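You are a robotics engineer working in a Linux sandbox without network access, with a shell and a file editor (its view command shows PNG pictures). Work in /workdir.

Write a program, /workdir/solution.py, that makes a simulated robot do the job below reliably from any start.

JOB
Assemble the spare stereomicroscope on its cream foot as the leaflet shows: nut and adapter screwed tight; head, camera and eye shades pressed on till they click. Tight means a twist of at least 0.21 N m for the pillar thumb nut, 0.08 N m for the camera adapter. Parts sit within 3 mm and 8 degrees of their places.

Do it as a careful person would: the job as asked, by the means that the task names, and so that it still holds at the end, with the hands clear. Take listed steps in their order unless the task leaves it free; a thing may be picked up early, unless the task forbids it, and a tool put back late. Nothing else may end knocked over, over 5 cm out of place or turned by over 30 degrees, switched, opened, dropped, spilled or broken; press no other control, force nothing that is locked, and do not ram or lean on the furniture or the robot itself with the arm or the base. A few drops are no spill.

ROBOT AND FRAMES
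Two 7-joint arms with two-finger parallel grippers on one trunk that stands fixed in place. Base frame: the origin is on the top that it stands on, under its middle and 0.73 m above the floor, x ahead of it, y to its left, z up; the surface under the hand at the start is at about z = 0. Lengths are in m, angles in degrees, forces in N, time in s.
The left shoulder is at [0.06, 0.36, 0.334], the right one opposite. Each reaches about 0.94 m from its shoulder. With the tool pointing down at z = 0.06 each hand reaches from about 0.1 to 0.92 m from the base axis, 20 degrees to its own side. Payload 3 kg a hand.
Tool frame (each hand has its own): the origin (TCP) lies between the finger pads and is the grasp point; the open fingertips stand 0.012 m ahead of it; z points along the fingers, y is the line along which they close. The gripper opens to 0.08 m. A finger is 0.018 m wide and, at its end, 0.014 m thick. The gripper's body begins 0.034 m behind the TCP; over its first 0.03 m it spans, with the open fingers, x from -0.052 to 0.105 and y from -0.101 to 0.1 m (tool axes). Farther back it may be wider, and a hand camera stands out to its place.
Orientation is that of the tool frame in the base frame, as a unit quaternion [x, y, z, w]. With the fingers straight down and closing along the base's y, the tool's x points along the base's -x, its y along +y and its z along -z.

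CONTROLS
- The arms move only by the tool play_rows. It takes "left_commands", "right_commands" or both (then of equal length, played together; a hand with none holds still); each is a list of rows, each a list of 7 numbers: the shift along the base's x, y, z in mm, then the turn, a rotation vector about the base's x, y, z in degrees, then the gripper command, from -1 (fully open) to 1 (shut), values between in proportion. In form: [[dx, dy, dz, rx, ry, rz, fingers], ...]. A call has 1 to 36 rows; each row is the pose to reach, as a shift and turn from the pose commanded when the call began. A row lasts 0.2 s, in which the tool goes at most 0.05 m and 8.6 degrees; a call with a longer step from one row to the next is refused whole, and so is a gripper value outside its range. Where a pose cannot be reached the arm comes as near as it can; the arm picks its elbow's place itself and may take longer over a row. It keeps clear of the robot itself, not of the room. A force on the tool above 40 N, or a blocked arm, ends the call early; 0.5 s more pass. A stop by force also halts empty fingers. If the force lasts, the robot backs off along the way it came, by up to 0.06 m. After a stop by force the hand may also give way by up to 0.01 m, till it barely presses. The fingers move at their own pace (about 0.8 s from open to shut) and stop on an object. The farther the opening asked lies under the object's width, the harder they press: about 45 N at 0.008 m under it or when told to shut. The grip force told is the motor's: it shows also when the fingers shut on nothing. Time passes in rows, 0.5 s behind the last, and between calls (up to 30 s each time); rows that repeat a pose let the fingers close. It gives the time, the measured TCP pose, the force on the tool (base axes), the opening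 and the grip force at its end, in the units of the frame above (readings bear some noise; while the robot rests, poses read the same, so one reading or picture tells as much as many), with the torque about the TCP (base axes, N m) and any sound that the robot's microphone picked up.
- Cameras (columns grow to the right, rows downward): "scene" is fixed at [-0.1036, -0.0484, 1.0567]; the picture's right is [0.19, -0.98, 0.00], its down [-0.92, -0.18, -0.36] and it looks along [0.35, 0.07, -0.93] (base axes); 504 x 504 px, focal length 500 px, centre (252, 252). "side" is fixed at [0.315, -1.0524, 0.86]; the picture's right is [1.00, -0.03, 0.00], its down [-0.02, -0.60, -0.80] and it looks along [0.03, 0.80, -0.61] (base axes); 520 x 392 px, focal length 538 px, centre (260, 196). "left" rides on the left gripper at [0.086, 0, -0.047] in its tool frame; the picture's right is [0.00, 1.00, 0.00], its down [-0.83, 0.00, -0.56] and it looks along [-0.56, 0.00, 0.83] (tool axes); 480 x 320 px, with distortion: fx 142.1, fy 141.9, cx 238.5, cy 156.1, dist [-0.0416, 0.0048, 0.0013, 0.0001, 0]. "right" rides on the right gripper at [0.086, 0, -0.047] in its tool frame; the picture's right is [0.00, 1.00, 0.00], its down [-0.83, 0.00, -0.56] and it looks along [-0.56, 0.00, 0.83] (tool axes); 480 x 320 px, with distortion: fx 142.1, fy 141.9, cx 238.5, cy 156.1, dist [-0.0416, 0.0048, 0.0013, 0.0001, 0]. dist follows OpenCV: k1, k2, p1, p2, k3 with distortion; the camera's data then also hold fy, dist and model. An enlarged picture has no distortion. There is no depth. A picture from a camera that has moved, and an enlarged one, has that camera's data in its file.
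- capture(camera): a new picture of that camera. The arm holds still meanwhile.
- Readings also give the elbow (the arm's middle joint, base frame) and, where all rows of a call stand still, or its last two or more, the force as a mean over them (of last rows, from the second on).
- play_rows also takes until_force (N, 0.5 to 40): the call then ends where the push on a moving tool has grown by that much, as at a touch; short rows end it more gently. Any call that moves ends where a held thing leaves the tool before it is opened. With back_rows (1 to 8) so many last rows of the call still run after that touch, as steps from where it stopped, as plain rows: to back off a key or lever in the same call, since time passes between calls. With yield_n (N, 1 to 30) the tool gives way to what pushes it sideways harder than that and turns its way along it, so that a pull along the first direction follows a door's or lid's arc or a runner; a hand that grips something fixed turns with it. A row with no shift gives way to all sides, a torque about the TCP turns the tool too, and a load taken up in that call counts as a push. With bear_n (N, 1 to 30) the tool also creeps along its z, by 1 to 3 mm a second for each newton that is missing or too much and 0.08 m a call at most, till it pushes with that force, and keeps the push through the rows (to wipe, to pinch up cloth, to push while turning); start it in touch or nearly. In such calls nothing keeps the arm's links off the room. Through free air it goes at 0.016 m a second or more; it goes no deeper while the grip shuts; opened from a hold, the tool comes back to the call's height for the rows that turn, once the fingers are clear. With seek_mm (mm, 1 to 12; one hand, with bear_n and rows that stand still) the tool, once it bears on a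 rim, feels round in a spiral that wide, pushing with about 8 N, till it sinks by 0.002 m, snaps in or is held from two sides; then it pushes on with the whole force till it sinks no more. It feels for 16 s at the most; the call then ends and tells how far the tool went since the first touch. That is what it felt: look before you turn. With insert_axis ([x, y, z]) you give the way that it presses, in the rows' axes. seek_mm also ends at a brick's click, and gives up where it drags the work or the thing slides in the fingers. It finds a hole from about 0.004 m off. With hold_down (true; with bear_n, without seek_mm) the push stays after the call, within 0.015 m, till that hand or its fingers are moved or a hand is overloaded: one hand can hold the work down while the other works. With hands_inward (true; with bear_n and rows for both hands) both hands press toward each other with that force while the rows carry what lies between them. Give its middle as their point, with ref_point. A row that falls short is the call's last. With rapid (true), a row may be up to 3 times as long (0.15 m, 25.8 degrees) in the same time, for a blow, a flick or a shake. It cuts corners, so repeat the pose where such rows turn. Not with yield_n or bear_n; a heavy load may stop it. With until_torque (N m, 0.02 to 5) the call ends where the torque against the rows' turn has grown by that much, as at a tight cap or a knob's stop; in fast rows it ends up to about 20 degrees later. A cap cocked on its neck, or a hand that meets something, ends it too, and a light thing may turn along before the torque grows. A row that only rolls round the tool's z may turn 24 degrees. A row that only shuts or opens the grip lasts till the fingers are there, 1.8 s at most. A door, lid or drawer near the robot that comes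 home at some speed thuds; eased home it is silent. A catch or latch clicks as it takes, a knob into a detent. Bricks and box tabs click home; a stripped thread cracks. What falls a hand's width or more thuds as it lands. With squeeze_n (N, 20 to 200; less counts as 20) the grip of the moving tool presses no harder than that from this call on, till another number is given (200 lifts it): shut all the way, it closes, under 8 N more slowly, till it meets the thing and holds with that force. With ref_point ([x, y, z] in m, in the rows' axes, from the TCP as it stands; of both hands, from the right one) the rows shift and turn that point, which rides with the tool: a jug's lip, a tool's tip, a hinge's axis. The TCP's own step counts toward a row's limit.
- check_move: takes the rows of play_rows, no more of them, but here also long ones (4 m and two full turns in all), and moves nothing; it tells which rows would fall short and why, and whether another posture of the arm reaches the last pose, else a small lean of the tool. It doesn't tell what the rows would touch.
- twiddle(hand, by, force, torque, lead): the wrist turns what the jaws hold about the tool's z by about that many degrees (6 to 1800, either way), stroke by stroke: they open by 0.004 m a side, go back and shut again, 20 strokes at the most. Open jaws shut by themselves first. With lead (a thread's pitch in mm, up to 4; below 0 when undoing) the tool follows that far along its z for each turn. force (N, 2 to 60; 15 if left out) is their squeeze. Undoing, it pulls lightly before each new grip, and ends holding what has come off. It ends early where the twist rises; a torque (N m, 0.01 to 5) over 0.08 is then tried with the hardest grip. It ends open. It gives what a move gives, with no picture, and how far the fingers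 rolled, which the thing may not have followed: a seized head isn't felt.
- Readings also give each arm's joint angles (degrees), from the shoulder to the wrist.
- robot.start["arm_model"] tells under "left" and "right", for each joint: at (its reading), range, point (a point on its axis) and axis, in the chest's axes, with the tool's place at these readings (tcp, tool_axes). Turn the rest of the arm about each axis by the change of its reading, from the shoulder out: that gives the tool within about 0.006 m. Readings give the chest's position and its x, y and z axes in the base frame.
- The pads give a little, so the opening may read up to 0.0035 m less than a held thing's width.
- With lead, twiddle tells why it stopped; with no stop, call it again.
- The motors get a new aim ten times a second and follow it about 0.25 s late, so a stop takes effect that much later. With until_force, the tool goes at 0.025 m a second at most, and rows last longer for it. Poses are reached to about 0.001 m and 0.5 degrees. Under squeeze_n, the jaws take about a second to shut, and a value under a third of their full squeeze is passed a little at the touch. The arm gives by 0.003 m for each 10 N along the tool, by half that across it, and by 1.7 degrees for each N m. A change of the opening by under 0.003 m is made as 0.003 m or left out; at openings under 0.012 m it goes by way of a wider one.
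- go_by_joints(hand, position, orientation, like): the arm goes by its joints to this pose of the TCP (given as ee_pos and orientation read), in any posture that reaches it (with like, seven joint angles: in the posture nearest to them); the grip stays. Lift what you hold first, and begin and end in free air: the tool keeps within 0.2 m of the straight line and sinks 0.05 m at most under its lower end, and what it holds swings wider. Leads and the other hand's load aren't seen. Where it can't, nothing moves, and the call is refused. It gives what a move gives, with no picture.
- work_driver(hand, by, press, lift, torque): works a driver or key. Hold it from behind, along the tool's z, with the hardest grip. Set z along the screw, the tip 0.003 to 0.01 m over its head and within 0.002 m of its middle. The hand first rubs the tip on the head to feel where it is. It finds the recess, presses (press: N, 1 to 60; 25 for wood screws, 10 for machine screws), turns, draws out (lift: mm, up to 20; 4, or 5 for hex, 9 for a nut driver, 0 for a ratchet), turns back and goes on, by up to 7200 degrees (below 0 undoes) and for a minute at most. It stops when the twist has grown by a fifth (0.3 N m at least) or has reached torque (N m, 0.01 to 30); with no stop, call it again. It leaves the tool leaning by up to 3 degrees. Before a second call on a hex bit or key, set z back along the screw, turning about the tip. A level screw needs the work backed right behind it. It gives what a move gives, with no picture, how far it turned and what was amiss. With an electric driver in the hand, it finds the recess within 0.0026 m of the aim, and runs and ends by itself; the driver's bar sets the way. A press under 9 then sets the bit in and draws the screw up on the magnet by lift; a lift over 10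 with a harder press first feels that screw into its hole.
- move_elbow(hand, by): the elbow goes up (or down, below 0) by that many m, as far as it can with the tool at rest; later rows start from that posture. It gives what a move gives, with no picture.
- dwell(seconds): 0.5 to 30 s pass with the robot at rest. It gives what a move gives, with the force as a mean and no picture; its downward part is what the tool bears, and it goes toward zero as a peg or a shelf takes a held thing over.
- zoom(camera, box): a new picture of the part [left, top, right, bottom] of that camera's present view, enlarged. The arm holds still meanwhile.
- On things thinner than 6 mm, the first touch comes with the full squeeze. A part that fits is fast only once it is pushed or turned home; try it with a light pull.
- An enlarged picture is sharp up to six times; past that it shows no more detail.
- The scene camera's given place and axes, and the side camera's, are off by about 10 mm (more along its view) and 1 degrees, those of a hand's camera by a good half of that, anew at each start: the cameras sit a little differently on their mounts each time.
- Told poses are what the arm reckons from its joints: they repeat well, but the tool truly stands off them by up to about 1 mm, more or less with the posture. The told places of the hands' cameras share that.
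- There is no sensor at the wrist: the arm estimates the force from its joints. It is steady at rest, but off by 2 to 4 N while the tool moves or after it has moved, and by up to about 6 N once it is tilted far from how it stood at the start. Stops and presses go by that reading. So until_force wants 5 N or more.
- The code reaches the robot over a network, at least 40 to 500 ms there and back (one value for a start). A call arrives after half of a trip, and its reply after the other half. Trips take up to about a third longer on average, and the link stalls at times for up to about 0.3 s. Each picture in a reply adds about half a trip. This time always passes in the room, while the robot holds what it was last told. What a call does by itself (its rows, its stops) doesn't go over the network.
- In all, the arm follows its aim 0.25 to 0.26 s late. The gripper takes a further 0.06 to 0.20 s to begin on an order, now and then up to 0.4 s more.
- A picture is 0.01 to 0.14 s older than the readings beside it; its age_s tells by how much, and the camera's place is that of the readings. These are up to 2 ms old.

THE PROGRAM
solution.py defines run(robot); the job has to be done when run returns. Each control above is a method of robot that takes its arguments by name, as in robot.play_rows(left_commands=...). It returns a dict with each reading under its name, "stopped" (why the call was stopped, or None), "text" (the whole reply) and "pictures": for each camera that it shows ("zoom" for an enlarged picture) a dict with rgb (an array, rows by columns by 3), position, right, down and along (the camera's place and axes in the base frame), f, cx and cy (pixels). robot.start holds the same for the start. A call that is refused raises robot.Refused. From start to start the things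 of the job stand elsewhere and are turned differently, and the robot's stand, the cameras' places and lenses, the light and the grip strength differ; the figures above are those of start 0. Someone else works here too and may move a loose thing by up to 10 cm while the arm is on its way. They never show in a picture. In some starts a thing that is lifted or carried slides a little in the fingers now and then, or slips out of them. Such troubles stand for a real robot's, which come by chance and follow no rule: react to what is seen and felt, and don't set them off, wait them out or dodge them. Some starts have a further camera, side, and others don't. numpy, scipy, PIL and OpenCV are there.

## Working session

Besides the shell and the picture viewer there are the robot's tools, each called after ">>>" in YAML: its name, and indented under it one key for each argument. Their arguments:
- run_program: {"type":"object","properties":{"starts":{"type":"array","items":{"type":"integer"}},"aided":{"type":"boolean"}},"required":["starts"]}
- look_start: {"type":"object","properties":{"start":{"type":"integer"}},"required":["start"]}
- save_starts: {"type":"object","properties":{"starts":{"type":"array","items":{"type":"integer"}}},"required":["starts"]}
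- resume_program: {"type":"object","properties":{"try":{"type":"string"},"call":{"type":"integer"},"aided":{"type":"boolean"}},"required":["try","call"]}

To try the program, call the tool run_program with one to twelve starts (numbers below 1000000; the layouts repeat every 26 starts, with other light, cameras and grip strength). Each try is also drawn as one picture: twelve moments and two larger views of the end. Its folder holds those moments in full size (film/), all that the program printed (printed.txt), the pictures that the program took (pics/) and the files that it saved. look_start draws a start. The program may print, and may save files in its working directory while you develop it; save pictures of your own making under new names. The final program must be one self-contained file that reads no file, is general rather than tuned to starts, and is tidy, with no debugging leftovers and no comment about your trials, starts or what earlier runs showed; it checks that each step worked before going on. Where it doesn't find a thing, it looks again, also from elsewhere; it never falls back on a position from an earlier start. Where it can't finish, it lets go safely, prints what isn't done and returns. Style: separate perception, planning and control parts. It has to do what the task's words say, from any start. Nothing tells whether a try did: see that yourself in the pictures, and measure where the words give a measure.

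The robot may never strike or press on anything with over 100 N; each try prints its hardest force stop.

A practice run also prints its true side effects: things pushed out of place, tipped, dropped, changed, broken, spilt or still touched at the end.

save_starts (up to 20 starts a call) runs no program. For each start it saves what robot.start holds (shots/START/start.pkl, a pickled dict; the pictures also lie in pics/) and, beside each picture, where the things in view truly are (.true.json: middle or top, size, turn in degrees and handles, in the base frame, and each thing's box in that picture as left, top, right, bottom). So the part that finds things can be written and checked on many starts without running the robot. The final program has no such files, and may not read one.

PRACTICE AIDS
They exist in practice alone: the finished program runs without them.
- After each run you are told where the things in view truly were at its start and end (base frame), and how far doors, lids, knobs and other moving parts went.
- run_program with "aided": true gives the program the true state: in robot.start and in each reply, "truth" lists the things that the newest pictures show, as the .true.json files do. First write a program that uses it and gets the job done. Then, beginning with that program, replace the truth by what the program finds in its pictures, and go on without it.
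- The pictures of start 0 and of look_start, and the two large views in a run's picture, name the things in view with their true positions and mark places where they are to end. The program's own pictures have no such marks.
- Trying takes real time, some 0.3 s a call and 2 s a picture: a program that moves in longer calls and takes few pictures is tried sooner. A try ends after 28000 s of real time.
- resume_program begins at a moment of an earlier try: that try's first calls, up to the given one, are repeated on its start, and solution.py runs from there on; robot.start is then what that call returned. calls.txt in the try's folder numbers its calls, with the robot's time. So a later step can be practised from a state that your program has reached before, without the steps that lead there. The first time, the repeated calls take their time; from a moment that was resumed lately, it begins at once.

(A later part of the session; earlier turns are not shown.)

```bash
cd /workdir && cat src/b_xkit.py src/c_vision.py
```

```text
@dataclass(eq=False)
class Grip:
    tool: np.ndarray        # the tool's pose in the part's frame
    width: float
    cost: float


def grips(width, heights, pitches=(0,), yaws=(0,), at=(0, 0), back=0.0, cost=0.0):
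    """Grips across a part. A pitch above 0 leans the hand away from its camera; `back` draws it out a little."""
    return [Grip(mm(*at, height) @ turn(z=yaw) @ turn(y=pitch) @ mm(z=back) @ FINGERS_DOWN, width * MM,
                 cost + abs(pitch) / 20 + 0.3 * rank)
            for rank, height in enumerate(heights) for pitch in pitches for yaw in yaws]


@dataclass(eq=False)
class Kind:
    """A sort of part. Its frame stands under the hole or shank by which it is fitted, with z as in the assembly."""
    name: str
    solids: list
    grips: list = ()
    period: float = 0.0     # the least turn about z that makes no difference; 0 for a round part

    def turns(self, step=15):
        """The turns about z, at least `step` apart, that make no difference."""
        return [turn(z=angle) for angle in np.arange(0, 360, self.period or step)]

    @cached_property
    def hull(self):
        return np.concatenate([transform(s.at, s.ring(r, z, 4 * MM)[0]) for s in self.solids for r, z in s.profile])

    @cached_property
    def centre(self):
        return (self.hull.min(axis=0) + self.hull.max(axis=0)) / 2

    @cached_property
    def radius(self):
        return np.linalg.norm(self.hull - self.centre, axis=1).max()


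LEANS = (0, 15, -15, 30, 45)
TUBES = [mm(side * 30, -21.7, 42) @ turn(x=30) for side in (1, -1)]
AXLES = [mm(z=27) @ turn(y=side * 90) for side in (1, -1)]

FOOT = Kind("microscope foot", [
    rod("cream", 15.5, 0, 15.6, bevel=1, core=(56.8, 71.8)),
    rod("cream", 8, 15.6, 18.5, core=(57.6, 45.7), at=mm(y=-26.8)),
    tube("cream", 28.8, 28.9, 18.4, 18.5, at=mm(y=-27)),
    rod("cream", 4, 15.6, 65, core=(14.9, 11.9), at=mm(y=57)),
    rod("metal", 1, 65, 136.4, core=(10.8, 7.8), at=mm(y=57)),
    rod("metal", 4.7, 136.4, 150.5, at=mm(y=57)),
    *(rod("metal", 2.1, 18.5, 30.2, at=mm(side * 50, -19)) for side in (1, -1))], period=360)
DISC = Kind("stage disc", [rod("white", 28, 0, 8.8)], grips(55.5, (16.5, 18), LEANS))
CLIP = Kind("stage clip", [rod("metal", 8.5, 0, 17.7, bevel=0.8), rod("metal", 0.1, 6.1, 7.1, core=(13.9, 3.4), at=mm(22))],
            grips(17, (16.5, 18), LEANS, (0, 180)) + grips(17, (21,), LEANS[:3], range(15, 360, 30), cost=1), period=360)
COLLAR = Kind("stop collar", [Solid("black", (0.1, 0), (5.5, 0), (5.5, 23.8), (1.2, 23.8), (0.1, 22.6), core=(12.8, 9.8))],
              grips(30.6, (26,), LEANS) + grips(36.6, (26,), LEANS, (90,)), period=180)
FOCUS_ARM = Kind("focus arm", [
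    Solid("cream", (0.1, 0), (8, 0), (8, 47.6), (0.1, 47.6), core=(12.2, 9.2)),
    rod("cream", 2, 16.5, 32.9, core=(12.8, 18.7), at=mm(y=-36.2)),
    tube("cream", 26.6, 29.8, 18.9, 33.7, at=mm(y=-84)),
    rod("cream", 1, 0, 16.5, core=(8, 4), at=mm(y=-49)),
    rod("metal", 3, -38, 38, at=AXLES[0]), rod("metal", 9.2, -21.9, 21.9, at=AXLES[0])],
    grips(29.6, (33,), LEANS, (90, -90), at=(0, -36)) + grips(34.4, (48,), LEANS, (0, 180), cost=1)
    + grips(59.6, (31,), LEANS, (90, -90), at=(0, -84), cost=3), period=360)
NUT = Kind("pillar thumb nut", [rod("black", 15.1, 0, 19, bevel=1.5)], grips(31, (16.5,)))
WHEEL = Kind("focus wheel", [rod("blue", 18.6, 0, 19.8, bevel=1.5), rod("metal", 9, 19.8, 20)],
             grips(37, (18,), (45, 30, 15, 0, -15), cost=0))
LIGHT = Kind("light ring", [
    Solid("black", (19.3, 0), (25.5, 0), (25.5, 21.5), (29.3, 21.5), (29.3, 35), (20.7, 35), (19.3, 33.4)),
    tube("yellow", 28.8, 29.4, 24.9, 31.2)], grips(58.5, (35,), LEANS))
OBJECTIVE = Kind("zoom objective", [
    rod("black", 18.7, 0, 43), tube("red", 18.2, 18.8, 3.4, 7.4), rod("cream", 26, 43, 52.7),
    rod("metal", 21.3, 52.7, 87, bevel=1.5), rod("glass", 14.9, 87, 87.1)], grips(43, (77,), LEANS))
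ZOOM_RING = Kind("zoom ring", [tube("black", 22.7, 27.8, 0, 19.8)], grips(55.5, (18,), LEANS))
HEAD = Kind("binocular head", [
    rod("cream", 9.8, 13.8, 38.7, core=(35, 18), at=mm(y=-2.3)), rod("cream", 24.1, 0, 13.8),
    rod("metal", 8.8, 38.7, 51.6, bevel=1, at=mm(y=9.8)), rod("glass", 6.8, 51.6, 51.7, at=mm(y=9.8)),
    *(tube("black", 11.3, 13.8, 3, 23.8, at=pose) for pose in TUBES)],
    grips(55.6, (40,), (0,), (0, 180), at=(0, -2.3)), period=360)
ADAPTER = Kind("camera adapter", [rod("metal", 14.2, 0, 31.7), rod("black", 10.8, 31.7, 41, bevel=1)],
               grips(28.5, (21,), (-45, -60, -75, -90, 75, 90), back=4))
CAMERA = Kind("camera", [rod("black", 19.9, 0, 9.5), rod("red", 21.9, 9.5, 33.7, bevel=2), rod("glass", 13, 33.7, 33.9)],
              grips(43.8, (26,), LEANS))
EYEPIECE = Kind("eyepiece", [
    rod("metal", 10, 0, 19.3), rod("black", 14.3, 19.3, 41.2), tube("white", 13.8, 14.4, 20.7, 22.8),
    rod("black", 12, 41.2, 49, bevel=1.2), rod("glass", 9, 49, 49.1)], grips(28, (37,), LEANS))
SHADE = Kind("eye shade", [Solid("green", (12.3, 0), (15.6, 0), (15.6, 8.2), (18, 17.2), (15.4, 17.2), (12.3, 8.2))],
             grips(36, (16,), LEANS))


@dataclass(eq=False)
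class Step:
    """One part's place: `seat` is its pose in the frame of the part that takes it, the `parent`-th one fitted."""
    kind: Kind
    parent: Kind
    seat: np.ndarray
    entry: float            # mm above its seat at which the part first meets its parent
    action: str = "set"     # set, slide, press or screw
    which: int = 0          # of two parents of one kind
    torque: float = 0.0


LEAFLET = [
    Step(DISC, FOOT, mm(0, -27, 16), 4),
    *(Step(CLIP, FOOT, mm(side * 50, -19, 19.5) @ turn(z=90 + side * 90), 12) for side in (1, -1)),
    Step(COLLAR, FOOT, mm(0, 57, 66), 86, "slide"),
    Step(FOCUS_ARM, FOOT, mm(0, 57, 90), 62),
    Step(NUT, FOCUS_ARM, mm(z=48), 14, "screw", torque=0.21),
    *(Step(WHEEL, FOCUS_ARM, axle @ mm(z=23), 15) for axle in AXLES),
    Step(LIGHT, FOCUS_ARM, mm(0, -84, 12.3), 22),
    Step(OBJECTIVE, LIGHT, mm(z=-8), 43),
    Step(ZOOM_RING, OBJECTIVE, mm(z=52.7), 35),
    Step(HEAD, OBJECTIVE, mm(z=75), 12, "press"),
    Step(ADAPTER, HEAD, mm(0, 9.8, 38.7), 13, "screw", torque=0.08),
    Step(CAMERA, ADAPTER, mm(z=31.7), 10, "press"),
    *(Step(EYEPIECE, HEAD, pose @ mm(z=4.5), 20) for pose in TUBES),
    *(Step(SHADE, EYEPIECE, mm(z=41.2), 8, "press", which) for which in (0, 1))]
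# ======================================================================================
# Perception: fitting solids to the edges in a picture
# ======================================================================================

def camera_pose(picture):
    pose = shift(*picture["position"])
    pose[:3, :3] = Rotation.from_matrix(np.array([picture["right"], picture["down"], picture["along"]]).T).as_matrix()
    return pose


def lookup(image, pixels):
    """Interpolates an image at an array of (column, row) places; 0 outside it."""
    grid = np.asarray(pixels, np.float32).reshape(len(pixels), -1, 2) - 0.5
    return cv2.remap(image, grid, None, cv2.INTER_LINEAR).reshape(np.shape(pixels)[:-1] + image.shape[2:])


class View:
    """An undistorted picture with the camera's pose. `cover` lists solids, in the base frame, that hide things."""
    DIRECTIONS = 8

    def __init__(self, picture, pose, cover=()):
        self.pose, self.cover = pose, list(cover)
        self.focal, self.centre = picture["f"], np.array([picture["cx"], picture["cy"]])
        self.rgb = cv2.GaussianBlur(picture["rgb"].astype(np.float32), (0, 0), 0.8)
        self.size = np.array(self.rgb.shape[1::-1])
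        self.slopes = [cv2.Sobel(self.rgb, -1, *order, scale=1 / 8) for order in ((1, 0), (0, 1))]
        grain = np.median(np.sqrt((self.slopes[0] ** 2 + self.slopes[1] ** 2).sum(axis=2)))
        self.faint = 1.5 * grain + 1.0
        self.edge_maps = {}

    @property
    def eye(self):
        return self.pose[:3, 3]

    def project(self, points):
        local = transform(inverse(self.pose), points)
        return self.centre + self.focal * local[..., :2] / np.maximum(local[..., 2:], 1e-3)

    def shows(self, pixels, margin=3):
        return ((pixels > margin) & (pixels < self.size - margin)).all(axis=-1)

    def on_level(self, pixels, height=0.0):
        """Where the rays through these pixels meet a level plane."""
        flat = (np.asarray(pixels, float) - self.centre) / self.focal
        rays = np.concatenate([flat, np.ones_like(flat[..., :1])], axis=-1) @ self.pose[:3, :3].T
        return self.eye + rays * (height - self.eye[2]) / np.minimum(rays[..., 2:], -1e-3)

    def pixel_size(self, point):
        return transform(inverse(self.pose), point)[2] / self.focal

    def clarity(self, slope):
        """From 0 for no edge to 1 for a plain one."""
        return slope ** 2 / (slope ** 2 + self.faint ** 2)

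    def edge_map(self, spread):
        """For each direction, how plain an edge that runs across it is within `spread` pixels of each pixel."""
        if spread not in self.edge_maps:
            across, down = self.slopes
            xx, xy, yy = ((a * b).sum(axis=2) for a, b in ((across, across), (across, down), (down, down)))
            xx, xy, yy = (cv2.GaussianBlur(term, (0, 0), 0.8) for term in (xx, xy, yy))
            slope = np.sqrt(np.hypot(xx - yy, 2 * xy))
            plain = self.clarity(slope / 2) * (slope >= 0.6 * cv2.dilate(slope, np.ones((5, 5), np.uint8)))
            doubled = np.arctan2(2 * xy, xx - yy)
            disc = cv2.getStructuringElement(cv2.MORPH_ELLIPSE, (2 * spread + 1,) * 2)
            maps = [plain * np.maximum(np.cos(doubled - 2 * np.pi * k / self.DIRECTIONS), 0) ** 3
                    for k in range(self.DIRECTIONS)]
            self.edge_maps[spread] = np.array([cv2.GaussianBlur(cv2.dilate(m, disc), (0, 0), spread / 2 + 0.5)
                                               for m in maps])
        return self.edge_maps[spread]

    def unhidden(self, solids, pose, points):
        """Which of a part's points (part frame) are in the picture and not hidden."""
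        seen = self.shows(self.project(transform(pose, points)))
        eye = transform(inverse(pose), self.eye)
        for solid in list(solids) + placed(self.cover, inverse(pose)):
            seen[seen] = ~solid.hides(points[seen], eye)
        return seen

    def outline(self, solids, pose, spacing=7):
        """The visible edge points of a part (part frame), with their pixels and the edges' normals there."""
        eye = transform(inverse(pose), self.eye)
        step = spacing * self.pixel_size(transform(pose @ solids[0].at, (0, 0, solids[0].top)))
        points, tangents = (np.concatenate(group) for group in zip(*(s.edges(eye, abs(step)) for s in solids)))
        seen = self.unhidden(solids, pose, points)
        points, tangents = points[seen], tangents[seen]
        pixels = self.project(transform(pose, points))
        along = unit(self.project(transform(pose, points + 0.1 * MM * tangents)) - pixels)
        return points, pixels, along[:, ::-1] * (1, -1)

    def nearest_edges(self, pixels, normals, reach):
        """How far along each normal the likeliest edge lies, and how plain it is."""
        offsets = np.arange(-reach - 1, reach + 1.1, 0.5)
        tangents = normals[:, ::-1] * (1, -1)
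        probes = (pixels[:, None, None] + offsets[:, None, None] * normals[:, None, None]
                  + np.array([-2, 0, 2])[:, None] * tangents[:, None, None])
        across, down = (lookup(slope, probes).mean(axis=2) for slope in self.slopes)
        slope, sideways = (np.linalg.norm(across * v[:, None, :1] + down * v[:, None, 1:], axis=2)
                           for v in (normals, tangents))
        before, middle, after = slope[:, :-2], slope[:, 1:-1], slope[:, 2:]
        plain = self.clarity(np.maximum(middle - 1.5 * sideways[:, 1:-1], 0)) * ((middle > before) & (middle >= after))
        pick = np.arange(len(pixels)), (plain * middle ** 0.3 * np.exp(-(offsets[1:-1] / reach) ** 2)).argmax(axis=1)
        bend = np.minimum(before[pick] - 2 * middle[pick] + after[pick], -1e-6)
        return offsets[1:-1][pick[1]] + np.clip(0.25 * (before[pick] - after[pick]) / bend, -0.5, 0.5), plain[pick]


@dataclass
class Fit:
    pose: np.ndarray
    support: float = 0.0                # the share of the visible edges that the pictures bear out
    information: np.ndarray = None      # inverse covariance of a shift (m) and turn (radians) in the part frame


def nudged(pose, twist):
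    return pose @ shift(*twist[:3]) @ turn(*np.degrees(twist[3:]))


def twist_between(start, end):
    change = inverse(start) @ end
    return np.append(change[:3, 3], np.radians(rotation_between(np.eye(4), change)))


def search(view, solids, poses, reach, axes=((1, 0, 0), (0, 1, 0))):
    """The pose that best lines up with the edges, among these poses shifted by up to `reach` along two axes."""
    best = Fit(poses[0], -1.0)
    for pose in poses:
        points, pixels, normals = view.outline(solids, pose, spacing=10)
        if len(points) < 8:
            continue
        every = len(points) // 160 + 1
        points, pixels, normals = transform(pose, points[::every]), pixels[::every], normals[::every]
        pixel = view.pixel_size(points.mean(axis=0))
        spread = int(np.clip(reach / pixel / 30, 1, 4))
        count = int(min(reach / pixel / spread / 1.5, 30)) + 1
        steps = np.linspace(-reach, reach, 2 * count + 1)
        shifts = np.stack(np.meshgrid(steps, steps), axis=-1).reshape(-1, 2)
        flow = np.array([view.project(points + MM * np.array(axis)) - pixels for axis in axes]) / MM
        places = (pixels + (shifts @ flow.reshape(2, -1)).reshape(len(shifts), -1, 2)).astype(int)
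        places = np.clip(places, 0, view.size - 1)
        bins = np.round(np.arctan2(normals[:, 1], normals[:, 0]) / np.pi * View.DIRECTIONS).astype(int)
        scores = view.edge_map(spread)[bins % View.DIRECTIONS, places[..., 1], places[..., 0]].mean(axis=1)
        if scores.max() > best.support:
            best = Fit(shift(*shifts[scores.argmax()] @ np.array(axes)) @ pose, float(scores.max()))
    return best


def refine(views, solids, pose, doubt, prior=None, reaches=(5, 4, 3, 2, 1.5, 1.5)):
    """Pulls a part's edges onto those in the views.

    `doubt` tells how far the pose may differ from `prior`: along the part's axes in mm, about them in degrees.
    """
    prior = pose if prior is None else prior
    stiffness = np.diag(1 / np.append(np.multiply(doubt[:3], MM), np.radians(doubt[3:])) ** 2)
    fit = Fit(pose, 0.0, stiffness)
    for reach in reaches:
        rows, misses, plain = [], [], []
        for view in views:
            points, pixels, normals = view.outline(solids, fit.pose)
            if len(points) < 8:
                continue
            offsets, clarity = view.nearest_edges(pixels, normals, reach)
            flow = np.array([view.project(transform(fit.pose, points + 0.1 * MM * axis)) - pixels for axis in np.eye(3)])
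            lever = np.einsum("anp,np->na", flow, normals) / (0.1 * MM)
            rows.append(np.hstack([lever, np.cross(points, lever)]))
            misses.append(offsets)
            plain.append(clarity)
        if not rows:
            return Fit(fit.pose, 0.0, stiffness)
        rows, misses, plain = np.concatenate(rows), np.concatenate(misses), np.concatenate(plain)
        step, pull = np.zeros(6), stiffness @ twist_between(fit.pose, prior)
        for _ in range(4):
            weights = 0.5 * plain / (1 + ((misses - rows @ step) / (0.35 * reach)) ** 2) ** 2
            information = (rows.T * weights) @ rows
            step = np.linalg.solve(information + stiffness, (rows.T * weights) @ misses + pull)
        support = float(np.mean(plain * (np.abs(misses - rows @ step) < 1.0)))
        fit = Fit(nudged(fit.pose, step), support, information)
    return fit



def relocate(views, part, doubt, frame=None, reach=0.0, swings=(0,), axes=((1, 0, 0), (0, 1, 0))):
    """Finds a part near where it was thought to be. Its freedom is told along and about the axes of `frame`:
    `doubt` as for refine, and a search by `reach` along two axes and by `swings` about the third."""
    frame = shift(*part.centre) if frame is None else frame
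    relative = inverse(frame) @ part.pose
    solids, start = placed(part.kind.solids, relative), frame
    if reach:
        poses = [frame @ turn(*swing * np.cross(*axes)) for swing in swings]
        start = search(views[-1], solids, poses, reach, np.array(axes) @ frame[:3, :3].T).pose
    fit = refine(views, solids, start, doubt)
    return Fit(fit.pose @ relative, fit.support, fit.information)
```

```bash
cd /workdir && cat src/d_kinematics.py src/e_planning.py src/f_control.py
```

```text
# ======================================================================================
# Planning: the arms' kinematics
# ======================================================================================

UPPER_ARM, FOREARM, ELBOW_OFFSET, WRIST_OFFSET, WRIST_TO_TCP = 0.316, 0.384, 0.0825, 0.088, 0.207
LINKS = ((0, 0, 0), (0, 0, -90), (0, UPPER_ARM, 90), (ELBOW_OFFSET, 0, 90),
         (-ELBOW_OFFSET, FOREARM, -90), (0, 0, 90), (WRIST_OFFSET, 0, 90))
LINK_POSES = np.array([turn(x=twist) @ shift(reach, 0, rise) for reach, rise, twist in LINKS])


def spins(radians):
    """Poses that turn about z, one for each of the angles."""
    poses = np.zeros(np.shape(radians) + (4, 4))
    poses[..., 0, 0] = poses[..., 1, 1] = np.cos(radians)
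    poses[..., 1, 0] = np.sin(radians)
    poses[..., 0, 1] = -poses[..., 1, 0]
    poses[..., 2, 2] = poses[..., 3, 3] = 1
    return poses


class Kinematics:
    """Forward and inverse kinematics of one arm. A posture holds the seven joint readings."""

    def __init__(self, hand, start):
        model = start["arm_model"][hand]
        self.side = side = 1 if hand == "right" else -1
        self.signs = np.array([side, 1, side, -1, side, -1, side])
        self.zeros = np.array([0, 0, 0, 0, 0, 180, 0])
        self.low, self.high = np.array(model["range"]).T
        self.shoulder = shift(*np.add(start["chest position"], model["point"][0]))
        self.mount = shift(z=WRIST_TO_TCP) @ turn(z=180)

    def frames(self, postures):
        """The poses of the seven links and of the tool, for any array of postures."""
        joints = spins(np.radians(self.signs * postures + self.zeros))
        frames = [self.shoulder]
        for index, link in enumerate(LINK_POSES):
            frames.append(frames[-1] @ link @ joints[..., index, :, :])
        return np.stack(frames[1:] + [frames[-1] @ self.mount], axis=-3)

    def tool(self, postures):
        return self.frames(postures)[..., -1, :, :]

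    def slack(self, postures):
        """How many degrees the joint nearest to its end has left."""
        return np.minimum(postures - self.low, self.high - postures).min(axis=-1)

    def postures(self, tool, step=4.0):
        """Postures that reach a tool pose, sampled along the last joint's range."""
        last = np.radians(self.signs[6] * np.arange(self.low[6], self.high[6], step))
        wrist = tool @ inverse(self.mount) @ spins(-last) @ inverse(LINK_POSES[6])
        span = wrist[:, :3, 3] - self.shoulder[:3, 3]
        a, upper, fore = ELBOW_OFFSET, UPPER_ARM, FOREARM
        along, across = 2 * (upper * fore - a * a), -2 * a * (upper + fore)
        cosine = ((span ** 2).sum(1) - 2 * a * a - upper ** 2 - fore ** 2) / np.hypot(along, across)
        elbow = np.arctan2(across, along) - np.arccos(np.clip(cosine, -1, 1))
        side = a * np.cos(elbow) + upper * np.sin(elbow) - a
        ahead = upper * np.cos(elbow) - a * np.sin(elbow) + fore
        x, y, z = np.einsum("nij,ni->jn", wrist[:, :3, :3], span)
        valid = (np.abs(cosine) < 1) & (np.abs(z) < np.abs(side))
        first_roll = np.arcsin(np.clip(z / side, -1, 1))
        found = []
        for roll in (first_roll, np.pi - first_roll):
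            bend = np.arctan2(ahead, side * np.cos(roll)) - np.arctan2(y, x)
            lower = LINK_POSES[3] @ spins(elbow) @ LINK_POSES[4] @ spins(roll) @ LINK_POSES[5] @ spins(bend)
            r = wrist[:, :3, :3] @ lower[:, :3, :3].transpose(0, 2, 1)
            for flip in (1, -1):
                found.append(np.stack([
                    np.arctan2(flip * r[:, 1, 2], flip * r[:, 0, 2]),
                    flip * np.arccos(np.clip(r[:, 2, 2], -1, 1)),
                    np.arctan2(flip * r[:, 2, 1], -flip * r[:, 2, 0]),
                    elbow, roll, bend, last], axis=1)[valid])
        middle = (self.low + self.high) / 2
        postures = middle + wrap((np.degrees(np.concatenate(found)) - self.zeros) * self.signs - middle)
        return postures[self.slack(postures) > 0]

    def track(self, postures, tool):
        """Where the least joint motion takes each posture when the tool goes to a nearby pose."""
        for attempt in range(4):
            frames = self.frames(postures)
            now, axes, points = frames[:, -1], frames[:, :7, :3, 2], frames[:, :7, :3, 3]
            miss = np.hstack([tool[:3, 3] - now[:, :3, 3],
                              np.cross(now[:, :3, :3], tool[None, :3, :3], axis=1).sum(2) / 2])
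            if attempt == 3:
                return postures, np.abs(miss).max(axis=1) < 0.002
            jacobian = np.concatenate([np.cross(axes, now[:, None, :3, 3] - points), axes], axis=2)
            square = jacobian.transpose(0, 2, 1) @ jacobian + 1e-4 * np.eye(6)
            step = (jacobian @ np.linalg.solve(square, miss[..., None]))[..., 0]
            postures = postures + self.signs * np.degrees(step)

# ======================================================================================
# Planning: clearances, postures and routes
# ======================================================================================

@dataclass
class Block:
    """An obstacle: a rectangle of half sides `core`, grown by `radius`, +-`half` high in its pose."""
    pose: np.ndarray
    core: tuple
    radius: float
    half: float


def post(x, y, radius, bottom, top):
    return Block(shift(x, y, (bottom + top) / 2), (0, 0), radius, (top - bottom) / 2)


def box(low, high, frame=np.eye(4)):
    half = np.subtract(high, low) / 2
    return Block(frame @ shift(*np.add(low, half)), half[:2], 0.0, half[2])


class Obstacles:
    FAR = 0.06

    def __init__(self, blocks):
        self.inverses = np.array([inverse(b.pose) for b in blocks])
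        self.centres = np.array([b.pose[:3, 3] for b in blocks])
        self.sizes = np.array([[*b.core, b.radius, b.half] for b in blocks])
        self.bounds = np.hypot(np.hypot(*self.sizes.T[:2]) + self.sizes[:, 2], self.sizes[:, 3])

    def clearance(self, centres, radii):
        """The least gap, up to FAR, between the blocks and each set of balls (last axes: ball, xyz)."""
        points = centres.reshape(-1, 3)
        radii = np.broadcast_to(radii, centres.shape[:-1]).ravel()
        squares = (points ** 2).sum(1)[:, None] - 2 * points @ self.centres.T + (self.centres ** 2).sum(1)
        ball, block = np.nonzero(squares < (self.bounds + radii.max() + self.FAR) ** 2)
        local = np.abs(np.einsum("nij,nj->ni", self.inverses[block, :3, :3], points[ball])
                       + self.inverses[block, :3, 3])
        sizes = self.sizes[block]
        outside = local[:, :2] - sizes[:, :2]
        across = np.hypot(*np.maximum(outside, 0).T) + np.minimum(outside.max(1), 0) - sizes[:, 2]
        along = local[:, 2] - sizes[:, 3]
        gaps = (np.hypot(np.maximum(across, 0), np.maximum(along, 0))
                + np.minimum(np.maximum(across, along), 0) - radii[ball])
        least = np.full(len(points), self.FAR)
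        np.minimum.at(least, ball, gaps)
        return least.reshape(centres.shape[:-1]).min(axis=-1)


# Balls that cover the right arm's links (the left arm is its mirror image): link, centre in its frame, radius.
LINK_BALLS = np.array([
    (0, 0, 0, -0.14, 0.06), (0, 0, 0, -0.07, 0.065), (0, 0, 0.075, 0, 0.062), (0, 0, -0.075, 0, 0.062),
    (1, 0, -0.07, 0, 0.068), (1, 0, -0.13, 0, 0.06), (1, 0, -0.19, 0, 0.058),
    (2, 0, 0, -0.07, 0.06), (2, 0.04, 0, -0.03, 0.065), (3, 0, 0, 0.058, 0.062), (3, 0, 0, -0.058, 0.062),
    (3, -0.05, 0.035, 0, 0.064), (3, -0.0825, 0.08, 0, 0.06), (3, -0.0825, 0.14, 0, 0.06),
    (4, 0, 0.015, -0.19, 0.06), (4, 0, 0.06, -0.14, 0.045), (4, 0, 0.08, -0.08, 0.045), (4, 0, 0.075, 0, 0.06),
    (5, 0, 0, 0, 0.06), (5, 0.045, 0, 0, 0.058), (5, 0.088, 0.045, 0, 0.052), (5, 0.088, -0.02, 0, 0.052),
    (6, 0, 0, 0.075, 0.055)])
LINK_OF_BALL, LINK_RADII = LINK_BALLS[:, 0].astype(int), LINK_BALLS[:, 4]

# Balls that cover the gripper's body and its camera: centre in the tool frame, radius.
HAND_BALLS = np.array(
    [(x, y, -0.052, 0.018) for x in (-0.008, 0.008) for y in np.linspace(-0.086, 0.086, 13)]
    + [(0, y, -0.09, 0.036) for y in np.linspace(-0.07, 0.07, 5)]
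    + [(-0.038, y, z, 0.018) for y in (-0.015, 0.015) for z in (-0.055, -0.08)]
    + [(0.089, 0, -0.057, 0.023), (0.058, 0, -0.08, 0.016), (0, 0, -0.125, 0.046)])


def hand_balls(opening):
    """The balls of the gripper with its fingers at this opening."""
    finger = np.array([(x, y, z, 0.004) for x in (-0.0055, 0.0055) for y in (0.004, 0.0105) for z in (0.008, -0.003)]
                      + [(0, 0.016, -0.014, 0.009), (0, 0.023, -0.026, 0.01)])
    finger[:, 1] += opening / 2
    return np.vstack([HAND_BALLS, finger, finger * (1, -1, 1, 1)])


def link_centres(frames, side):
    local = LINK_BALLS[:, 1:4].copy()
    local[LINK_OF_BALL == 4, 1] *= side
    links = np.take(frames, LINK_OF_BALL, axis=-3)
    return np.einsum("...bij,bj->...bi", links[..., :3, :3], local) + links[..., :3, 3]


def carried(tools, balls):
    """The centres of balls that ride with the tool, for any array of tool poses."""
    return balls[:, :3] @ np.swapaxes(tools[..., :3, :3], -1, -2) + tools[..., None, :3, 3]


def robot_stand():
    """The camera pole with its foot and bracket, and the two arms' plinths."""
    blocks = [post(0, 0, 0.05, 0, 0.1), box((-0.12, -0.026, 0.08), (0.09, 0.026, 0.125)),
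              Block(shift(0, 0, 0.1) @ turn(y=-10) @ shift(z=0.45), (0, 0), 0.03, 0.45)]
    for y in (-0.36, 0.36):
        blocks += [Block(shift(0.02, y, 0.07), (0.04, 0), 0.075, 0.07), box((-0.1, y - 0.1, 0), (0.08, y + 0.1, 0.03))]
    return blocks


def fine_path(poses, step=0.025, swing=10.0):
    path = [poses[0]]
    for start, end in zip(poses, poses[1:]):
        count = int(max(gap(start, end) / step, np.linalg.norm(rotation_between(start, end)) / swing)) + 1
        path += [blend(start, end, (index + 1) / count) for index in range(count)]
    return path


def thinned(poses, step=0.035, swing=7.0):
    """Keeps of a dense path, without its first pose, as few poses as the length of a row allows."""
    kept = [poses[0]]
    for pose, following in zip(poses[1:], poses[2:]):
        if gap(kept[-1], following) > step or np.linalg.norm(rotation_between(kept[-1], following)) > swing:
            kept.append(pose)
    return kept[1:] + [poses[-1]]


def shortfall(value, comfortable):
    """0 where a margin is comfortable, rising to 1 where none is left."""
    return np.clip(1 - value / comfortable, 0, 1) ** 2


PARKED = np.array([0.0, -45.0, 0.0, 120.0, 0.0, 105.0, 0.0])
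RAISED = np.array([0.0, -15.0, 0.0, 120.0, 0.0, 75.0, 0.0])


def raised(posture, share):
    """A posture that keeps the arm's and the hand's headings but is partly lifted into free air."""
    high = RAISED.copy()
    high[0], high[6] = posture[0] + posture[2], posture[6]
    return posture + share * (high - posture)


class Planner:
    """Plans for one arm among obstacles that stand still. It foresees the postures that rows lead to."""

    def __init__(self, kinematics, blocks):
        self.kinematics = kinematics
        self.obstacles = Obstacles(blocks)

    def arm_clearance(self, postures):
        """The least gap of the links to the room, and of the wrist and hand to the arm itself."""
        frames = self.kinematics.frames(postures)
        centres = link_centres(frames, self.kinematics.side)
        moving, outer, inner = LINK_OF_BALL > 1, LINK_OF_BALL > 4, LINK_OF_BALL < 2
        room = self.obstacles.clearance(centres[:, moving], LINK_RADII[moving])
        table = (centres[:, moving, 2] - LINK_RADII[moving]).min(axis=1)
        far = np.concatenate([centres[:, outer], carried(frames[:, -1], HAND_BALLS)], axis=1)
        apart = np.linalg.norm(far[:, :, None] - centres[:, None, inner], axis=-1)
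        itself = apart - np.append(LINK_RADII[outer], HAND_BALLS[:, 3])[:, None] - LINK_RADII[inner]
        return np.minimum(np.minimum(room, table), itself.min(axis=(1, 2)))

    def hand_clearance(self, tools, balls):
        """The least gap of the gripper to the obstacles; below 0 too where it would meet the table."""
        centres = carried(np.asarray(tools), balls)
        table = (centres[..., 2] - balls[:, 3]).min(axis=-1)
        return np.where(table < 0, table, self.obstacles.clearance(centres, balls[:, 3]))

    def foresee(self, posture, path):
        """The postures along a path of tool poses, or None where the joints cannot follow it."""
        postures = []
        for pose in path:
            moved, reached = self.kinematics.track(posture[None], pose)
            if not reached[0] or np.abs(moved[0] - posture).max() > 25 or self.kinematics.slack(moved[0]) < 1:
                return None
            posture = moved[0]
            postures.append(posture)
        return np.array(postures)

    def strain(self, postures):
        """How awkward a run of postures is: near a joint's end, an obstacle or full stretch. Infinite if unsafe."""
        slack, room = self.kinematics.slack(postures).min(), self.arm_clearance(postures).min()
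        if slack < 2.5 or room < 0.005:
            return np.inf
        return 4 * shortfall(slack, 16) + 5 * shortfall(room, 0.05) + 3 * shortfall(postures[:, 3].min() - 25, 40)

    def natural_postures(self, tool):
        """The postures with the elbow at its highest that reach a pose, one for each winding of the wrist."""
        postures = self.kinematics.postures(tool, 2.0)
        postures = postures[(np.abs(postures[:, 4]) < 100) & (np.abs(postures[:, 2]) < 70)]
        heights = self.kinematics.frames(postures)[:, 3, 2, 3] - 5e-5 * np.abs(postures[:, 2])
        chosen = []
        for posture in postures[np.argsort(-heights)]:
            if all(abs(posture[6] - other[6]) > 200 for other in chosen):
                chosen.append(posture)
        return [posture for posture in chosen if abs(posture[4]) < 85 and abs(posture[2]) < 50]

    def sweep(self, postures):
        """The tool's path when the joints go straight from each posture to the next."""
        legs = []
        for start, end in zip(postures, postures[1:]):
            count = int(np.abs(end - start).max() / 2) + 2
            legs.append(np.linspace(start, end, count)[1:])
        return thinned([self.kinematics.tool(postures[0]), *self.kinematics.tool(np.concatenate(legs))])

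    def route(self, start, goal, balls):
        """A path of tool poses through free air from one posture to the pose of another, or None."""
        ends = self.kinematics.tool(np.array([start, goal]))
        end_gaps = np.minimum(self.hand_clearance(ends, balls), (carried(ends, balls)[..., 2] - balls[:, 3]).min(-1))
        end_room = self.arm_clearance(np.array([start, goal]))
        random = np.random.default_rng(0)
        shares = [(0, 0), (0.3, 0.3), (0, 0.5), (0.5, 0), (0.6, 0.6), (1, 1)]
        for index, (first, last) in enumerate(shares + [random.random(2) for _ in range(24)]):
            vias = np.array([raised(start, first), raised(goal, last)])
            if index >= len(shares):
                vias += random.normal(0, 1, (2, 7)) * (12, 10, 0, 12, 5, 10, 20)
            path = self.sweep([start, *vias, goal])
            tools = np.array(path)
            away = np.abs(carried(tools, balls[::8])[:, None] - carried(ends, balls[::8])).max(axis=(2, 3))
            low = (carried(tools, balls)[..., 2] - balls[:, 3]).min(axis=-1)
            wanted = np.minimum((end_gaps - 0.002 + 0.12 * away).min(axis=1), 0.025)
            if (np.minimum(self.hand_clearance(tools, balls), low) < wanted).any():
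                continue
            postures = self.foresee(start, path)
            if postures is None or np.abs(postures[:, 4]).max() > 100:
                continue
            wanted = np.minimum((end_room - 0.01 + 0.1 * away).min(axis=1), 0.025)
            if (self.arm_clearance(postures) > wanted).all():
                return path
        return None

# ======================================================================================
# Control: one arm with its gripper
# ======================================================================================

FULLY_OPEN = 0.08


class Link:
    """Passes calls to the robot and keeps its newest readings."""

    def __init__(self, robot):
        self.robot = robot
        self.reading = robot.start

    def call(self, name, **arguments):
        try:
            reply = getattr(self.robot, name)(**arguments)
        except self.robot.Refused as refusal:
            raise Trouble(f"{name} was refused: {refusal}") from refusal
        if "left_ee_pos" in reply:
            self.reading = reply
        return reply


class Arm:
    """Moves one arm by rows and keeps track of the pose that it was last told."""

    def __init__(self, link, hand):
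        self.link, self.hand = link, hand
        self.kinematics = Kinematics(hand, link.robot.start)
        self.aim = self.pose
        self.asked_opening = FULLY_OPEN

    def read(self, name):
        return np.array(self.link.reading[f"{self.hand}_{name}"], float)

    @property
    def pose(self):
        pose = shift(*self.read("ee_pos"))
        pose[:3, :3] = Rotation.from_quat(self.read("orientation")).as_matrix()
        return pose

    @property
    def posture(self):
        return self.read("joint angles")

    @property
    def opening(self):
        return float(self.read("width"))

    @property
    def force(self):
        return self.read("wrist_force")

    def play(self, path, **options):
        """Plays up to 36 poses as rows. Returns the reply, with "halt": why it ended early, or None."""
        fingers = 1 - 2 * self.asked_opening / FULLY_OPEN
        rows = [[*(pose - self.aim)[:3, 3] / MM, *rotation_between(self.aim, pose), fingers] for pose in path]
        reply = self.link.call("play_rows", **{f"{self.hand}_commands": np.round(rows, 4).tolist()}, **options)
        reply["halt"] = reply["stopped"] or next((key for key in reply if "out of reach" in key), None)
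        self.aim = self.pose if reply["halt"] or "bear_n" in options or "yield_n" in options else path[-1]
        return reply

    def follow(self, path, **options):
        """Goes along a path of any length; raises Trouble if it is held up."""
        path = fine_path([self.aim, *path], 0.048, 8.4)[1:]
        for chunk in np.array_split(np.array(path), (len(path) + 35) // 36):
            halt = self.play(list(chunk), **options)["halt"]
            if halt:
                raise Trouble(f"the {self.hand} arm was held up: {halt}")

    def move(self, pose, step=0.03, **options):
        self.follow(fine_path([self.aim, pose], step, 7.0)[1:], **options)

    def steered(self, pose):
        """The aim that takes the tool to a pose if it goes on lagging behind its aim as it does now."""
        aim = turn(*rotation_between(self.pose, self.aim)) @ pose
        aim[:3, 3] = pose[:3, 3] + (self.aim - self.pose)[:3, 3]
        return aim

    def settle(self, pose, within=0.3 * MM):
        """Goes to a pose and then takes out what friction leaves of the way."""
        self.move(pose)
        for _ in range(3):
            if gap(self.pose, pose) > within or np.linalg.norm(rotation_between(self.pose, pose)) > 0.3:
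                self.move(self.steered(pose))

    def feel(self, pose, force, step=0.003):
        """Goes slowly toward a pose till the push has grown by `force`. Returns the reply."""
        aim = self.steered(pose)
        return self.play(fine_path([self.aim, aim], max(step, gap(self.aim, aim) / 35))[1:], until_force=force)

    def open(self, opening=FULLY_OPEN):
        self.asked_opening = min(opening, FULLY_OPEN)
        self.play([self.aim])

    def close(self, squeeze):
        self.asked_opening = 0.0
        self.play([self.aim] * 3, squeeze_n=squeeze)
```

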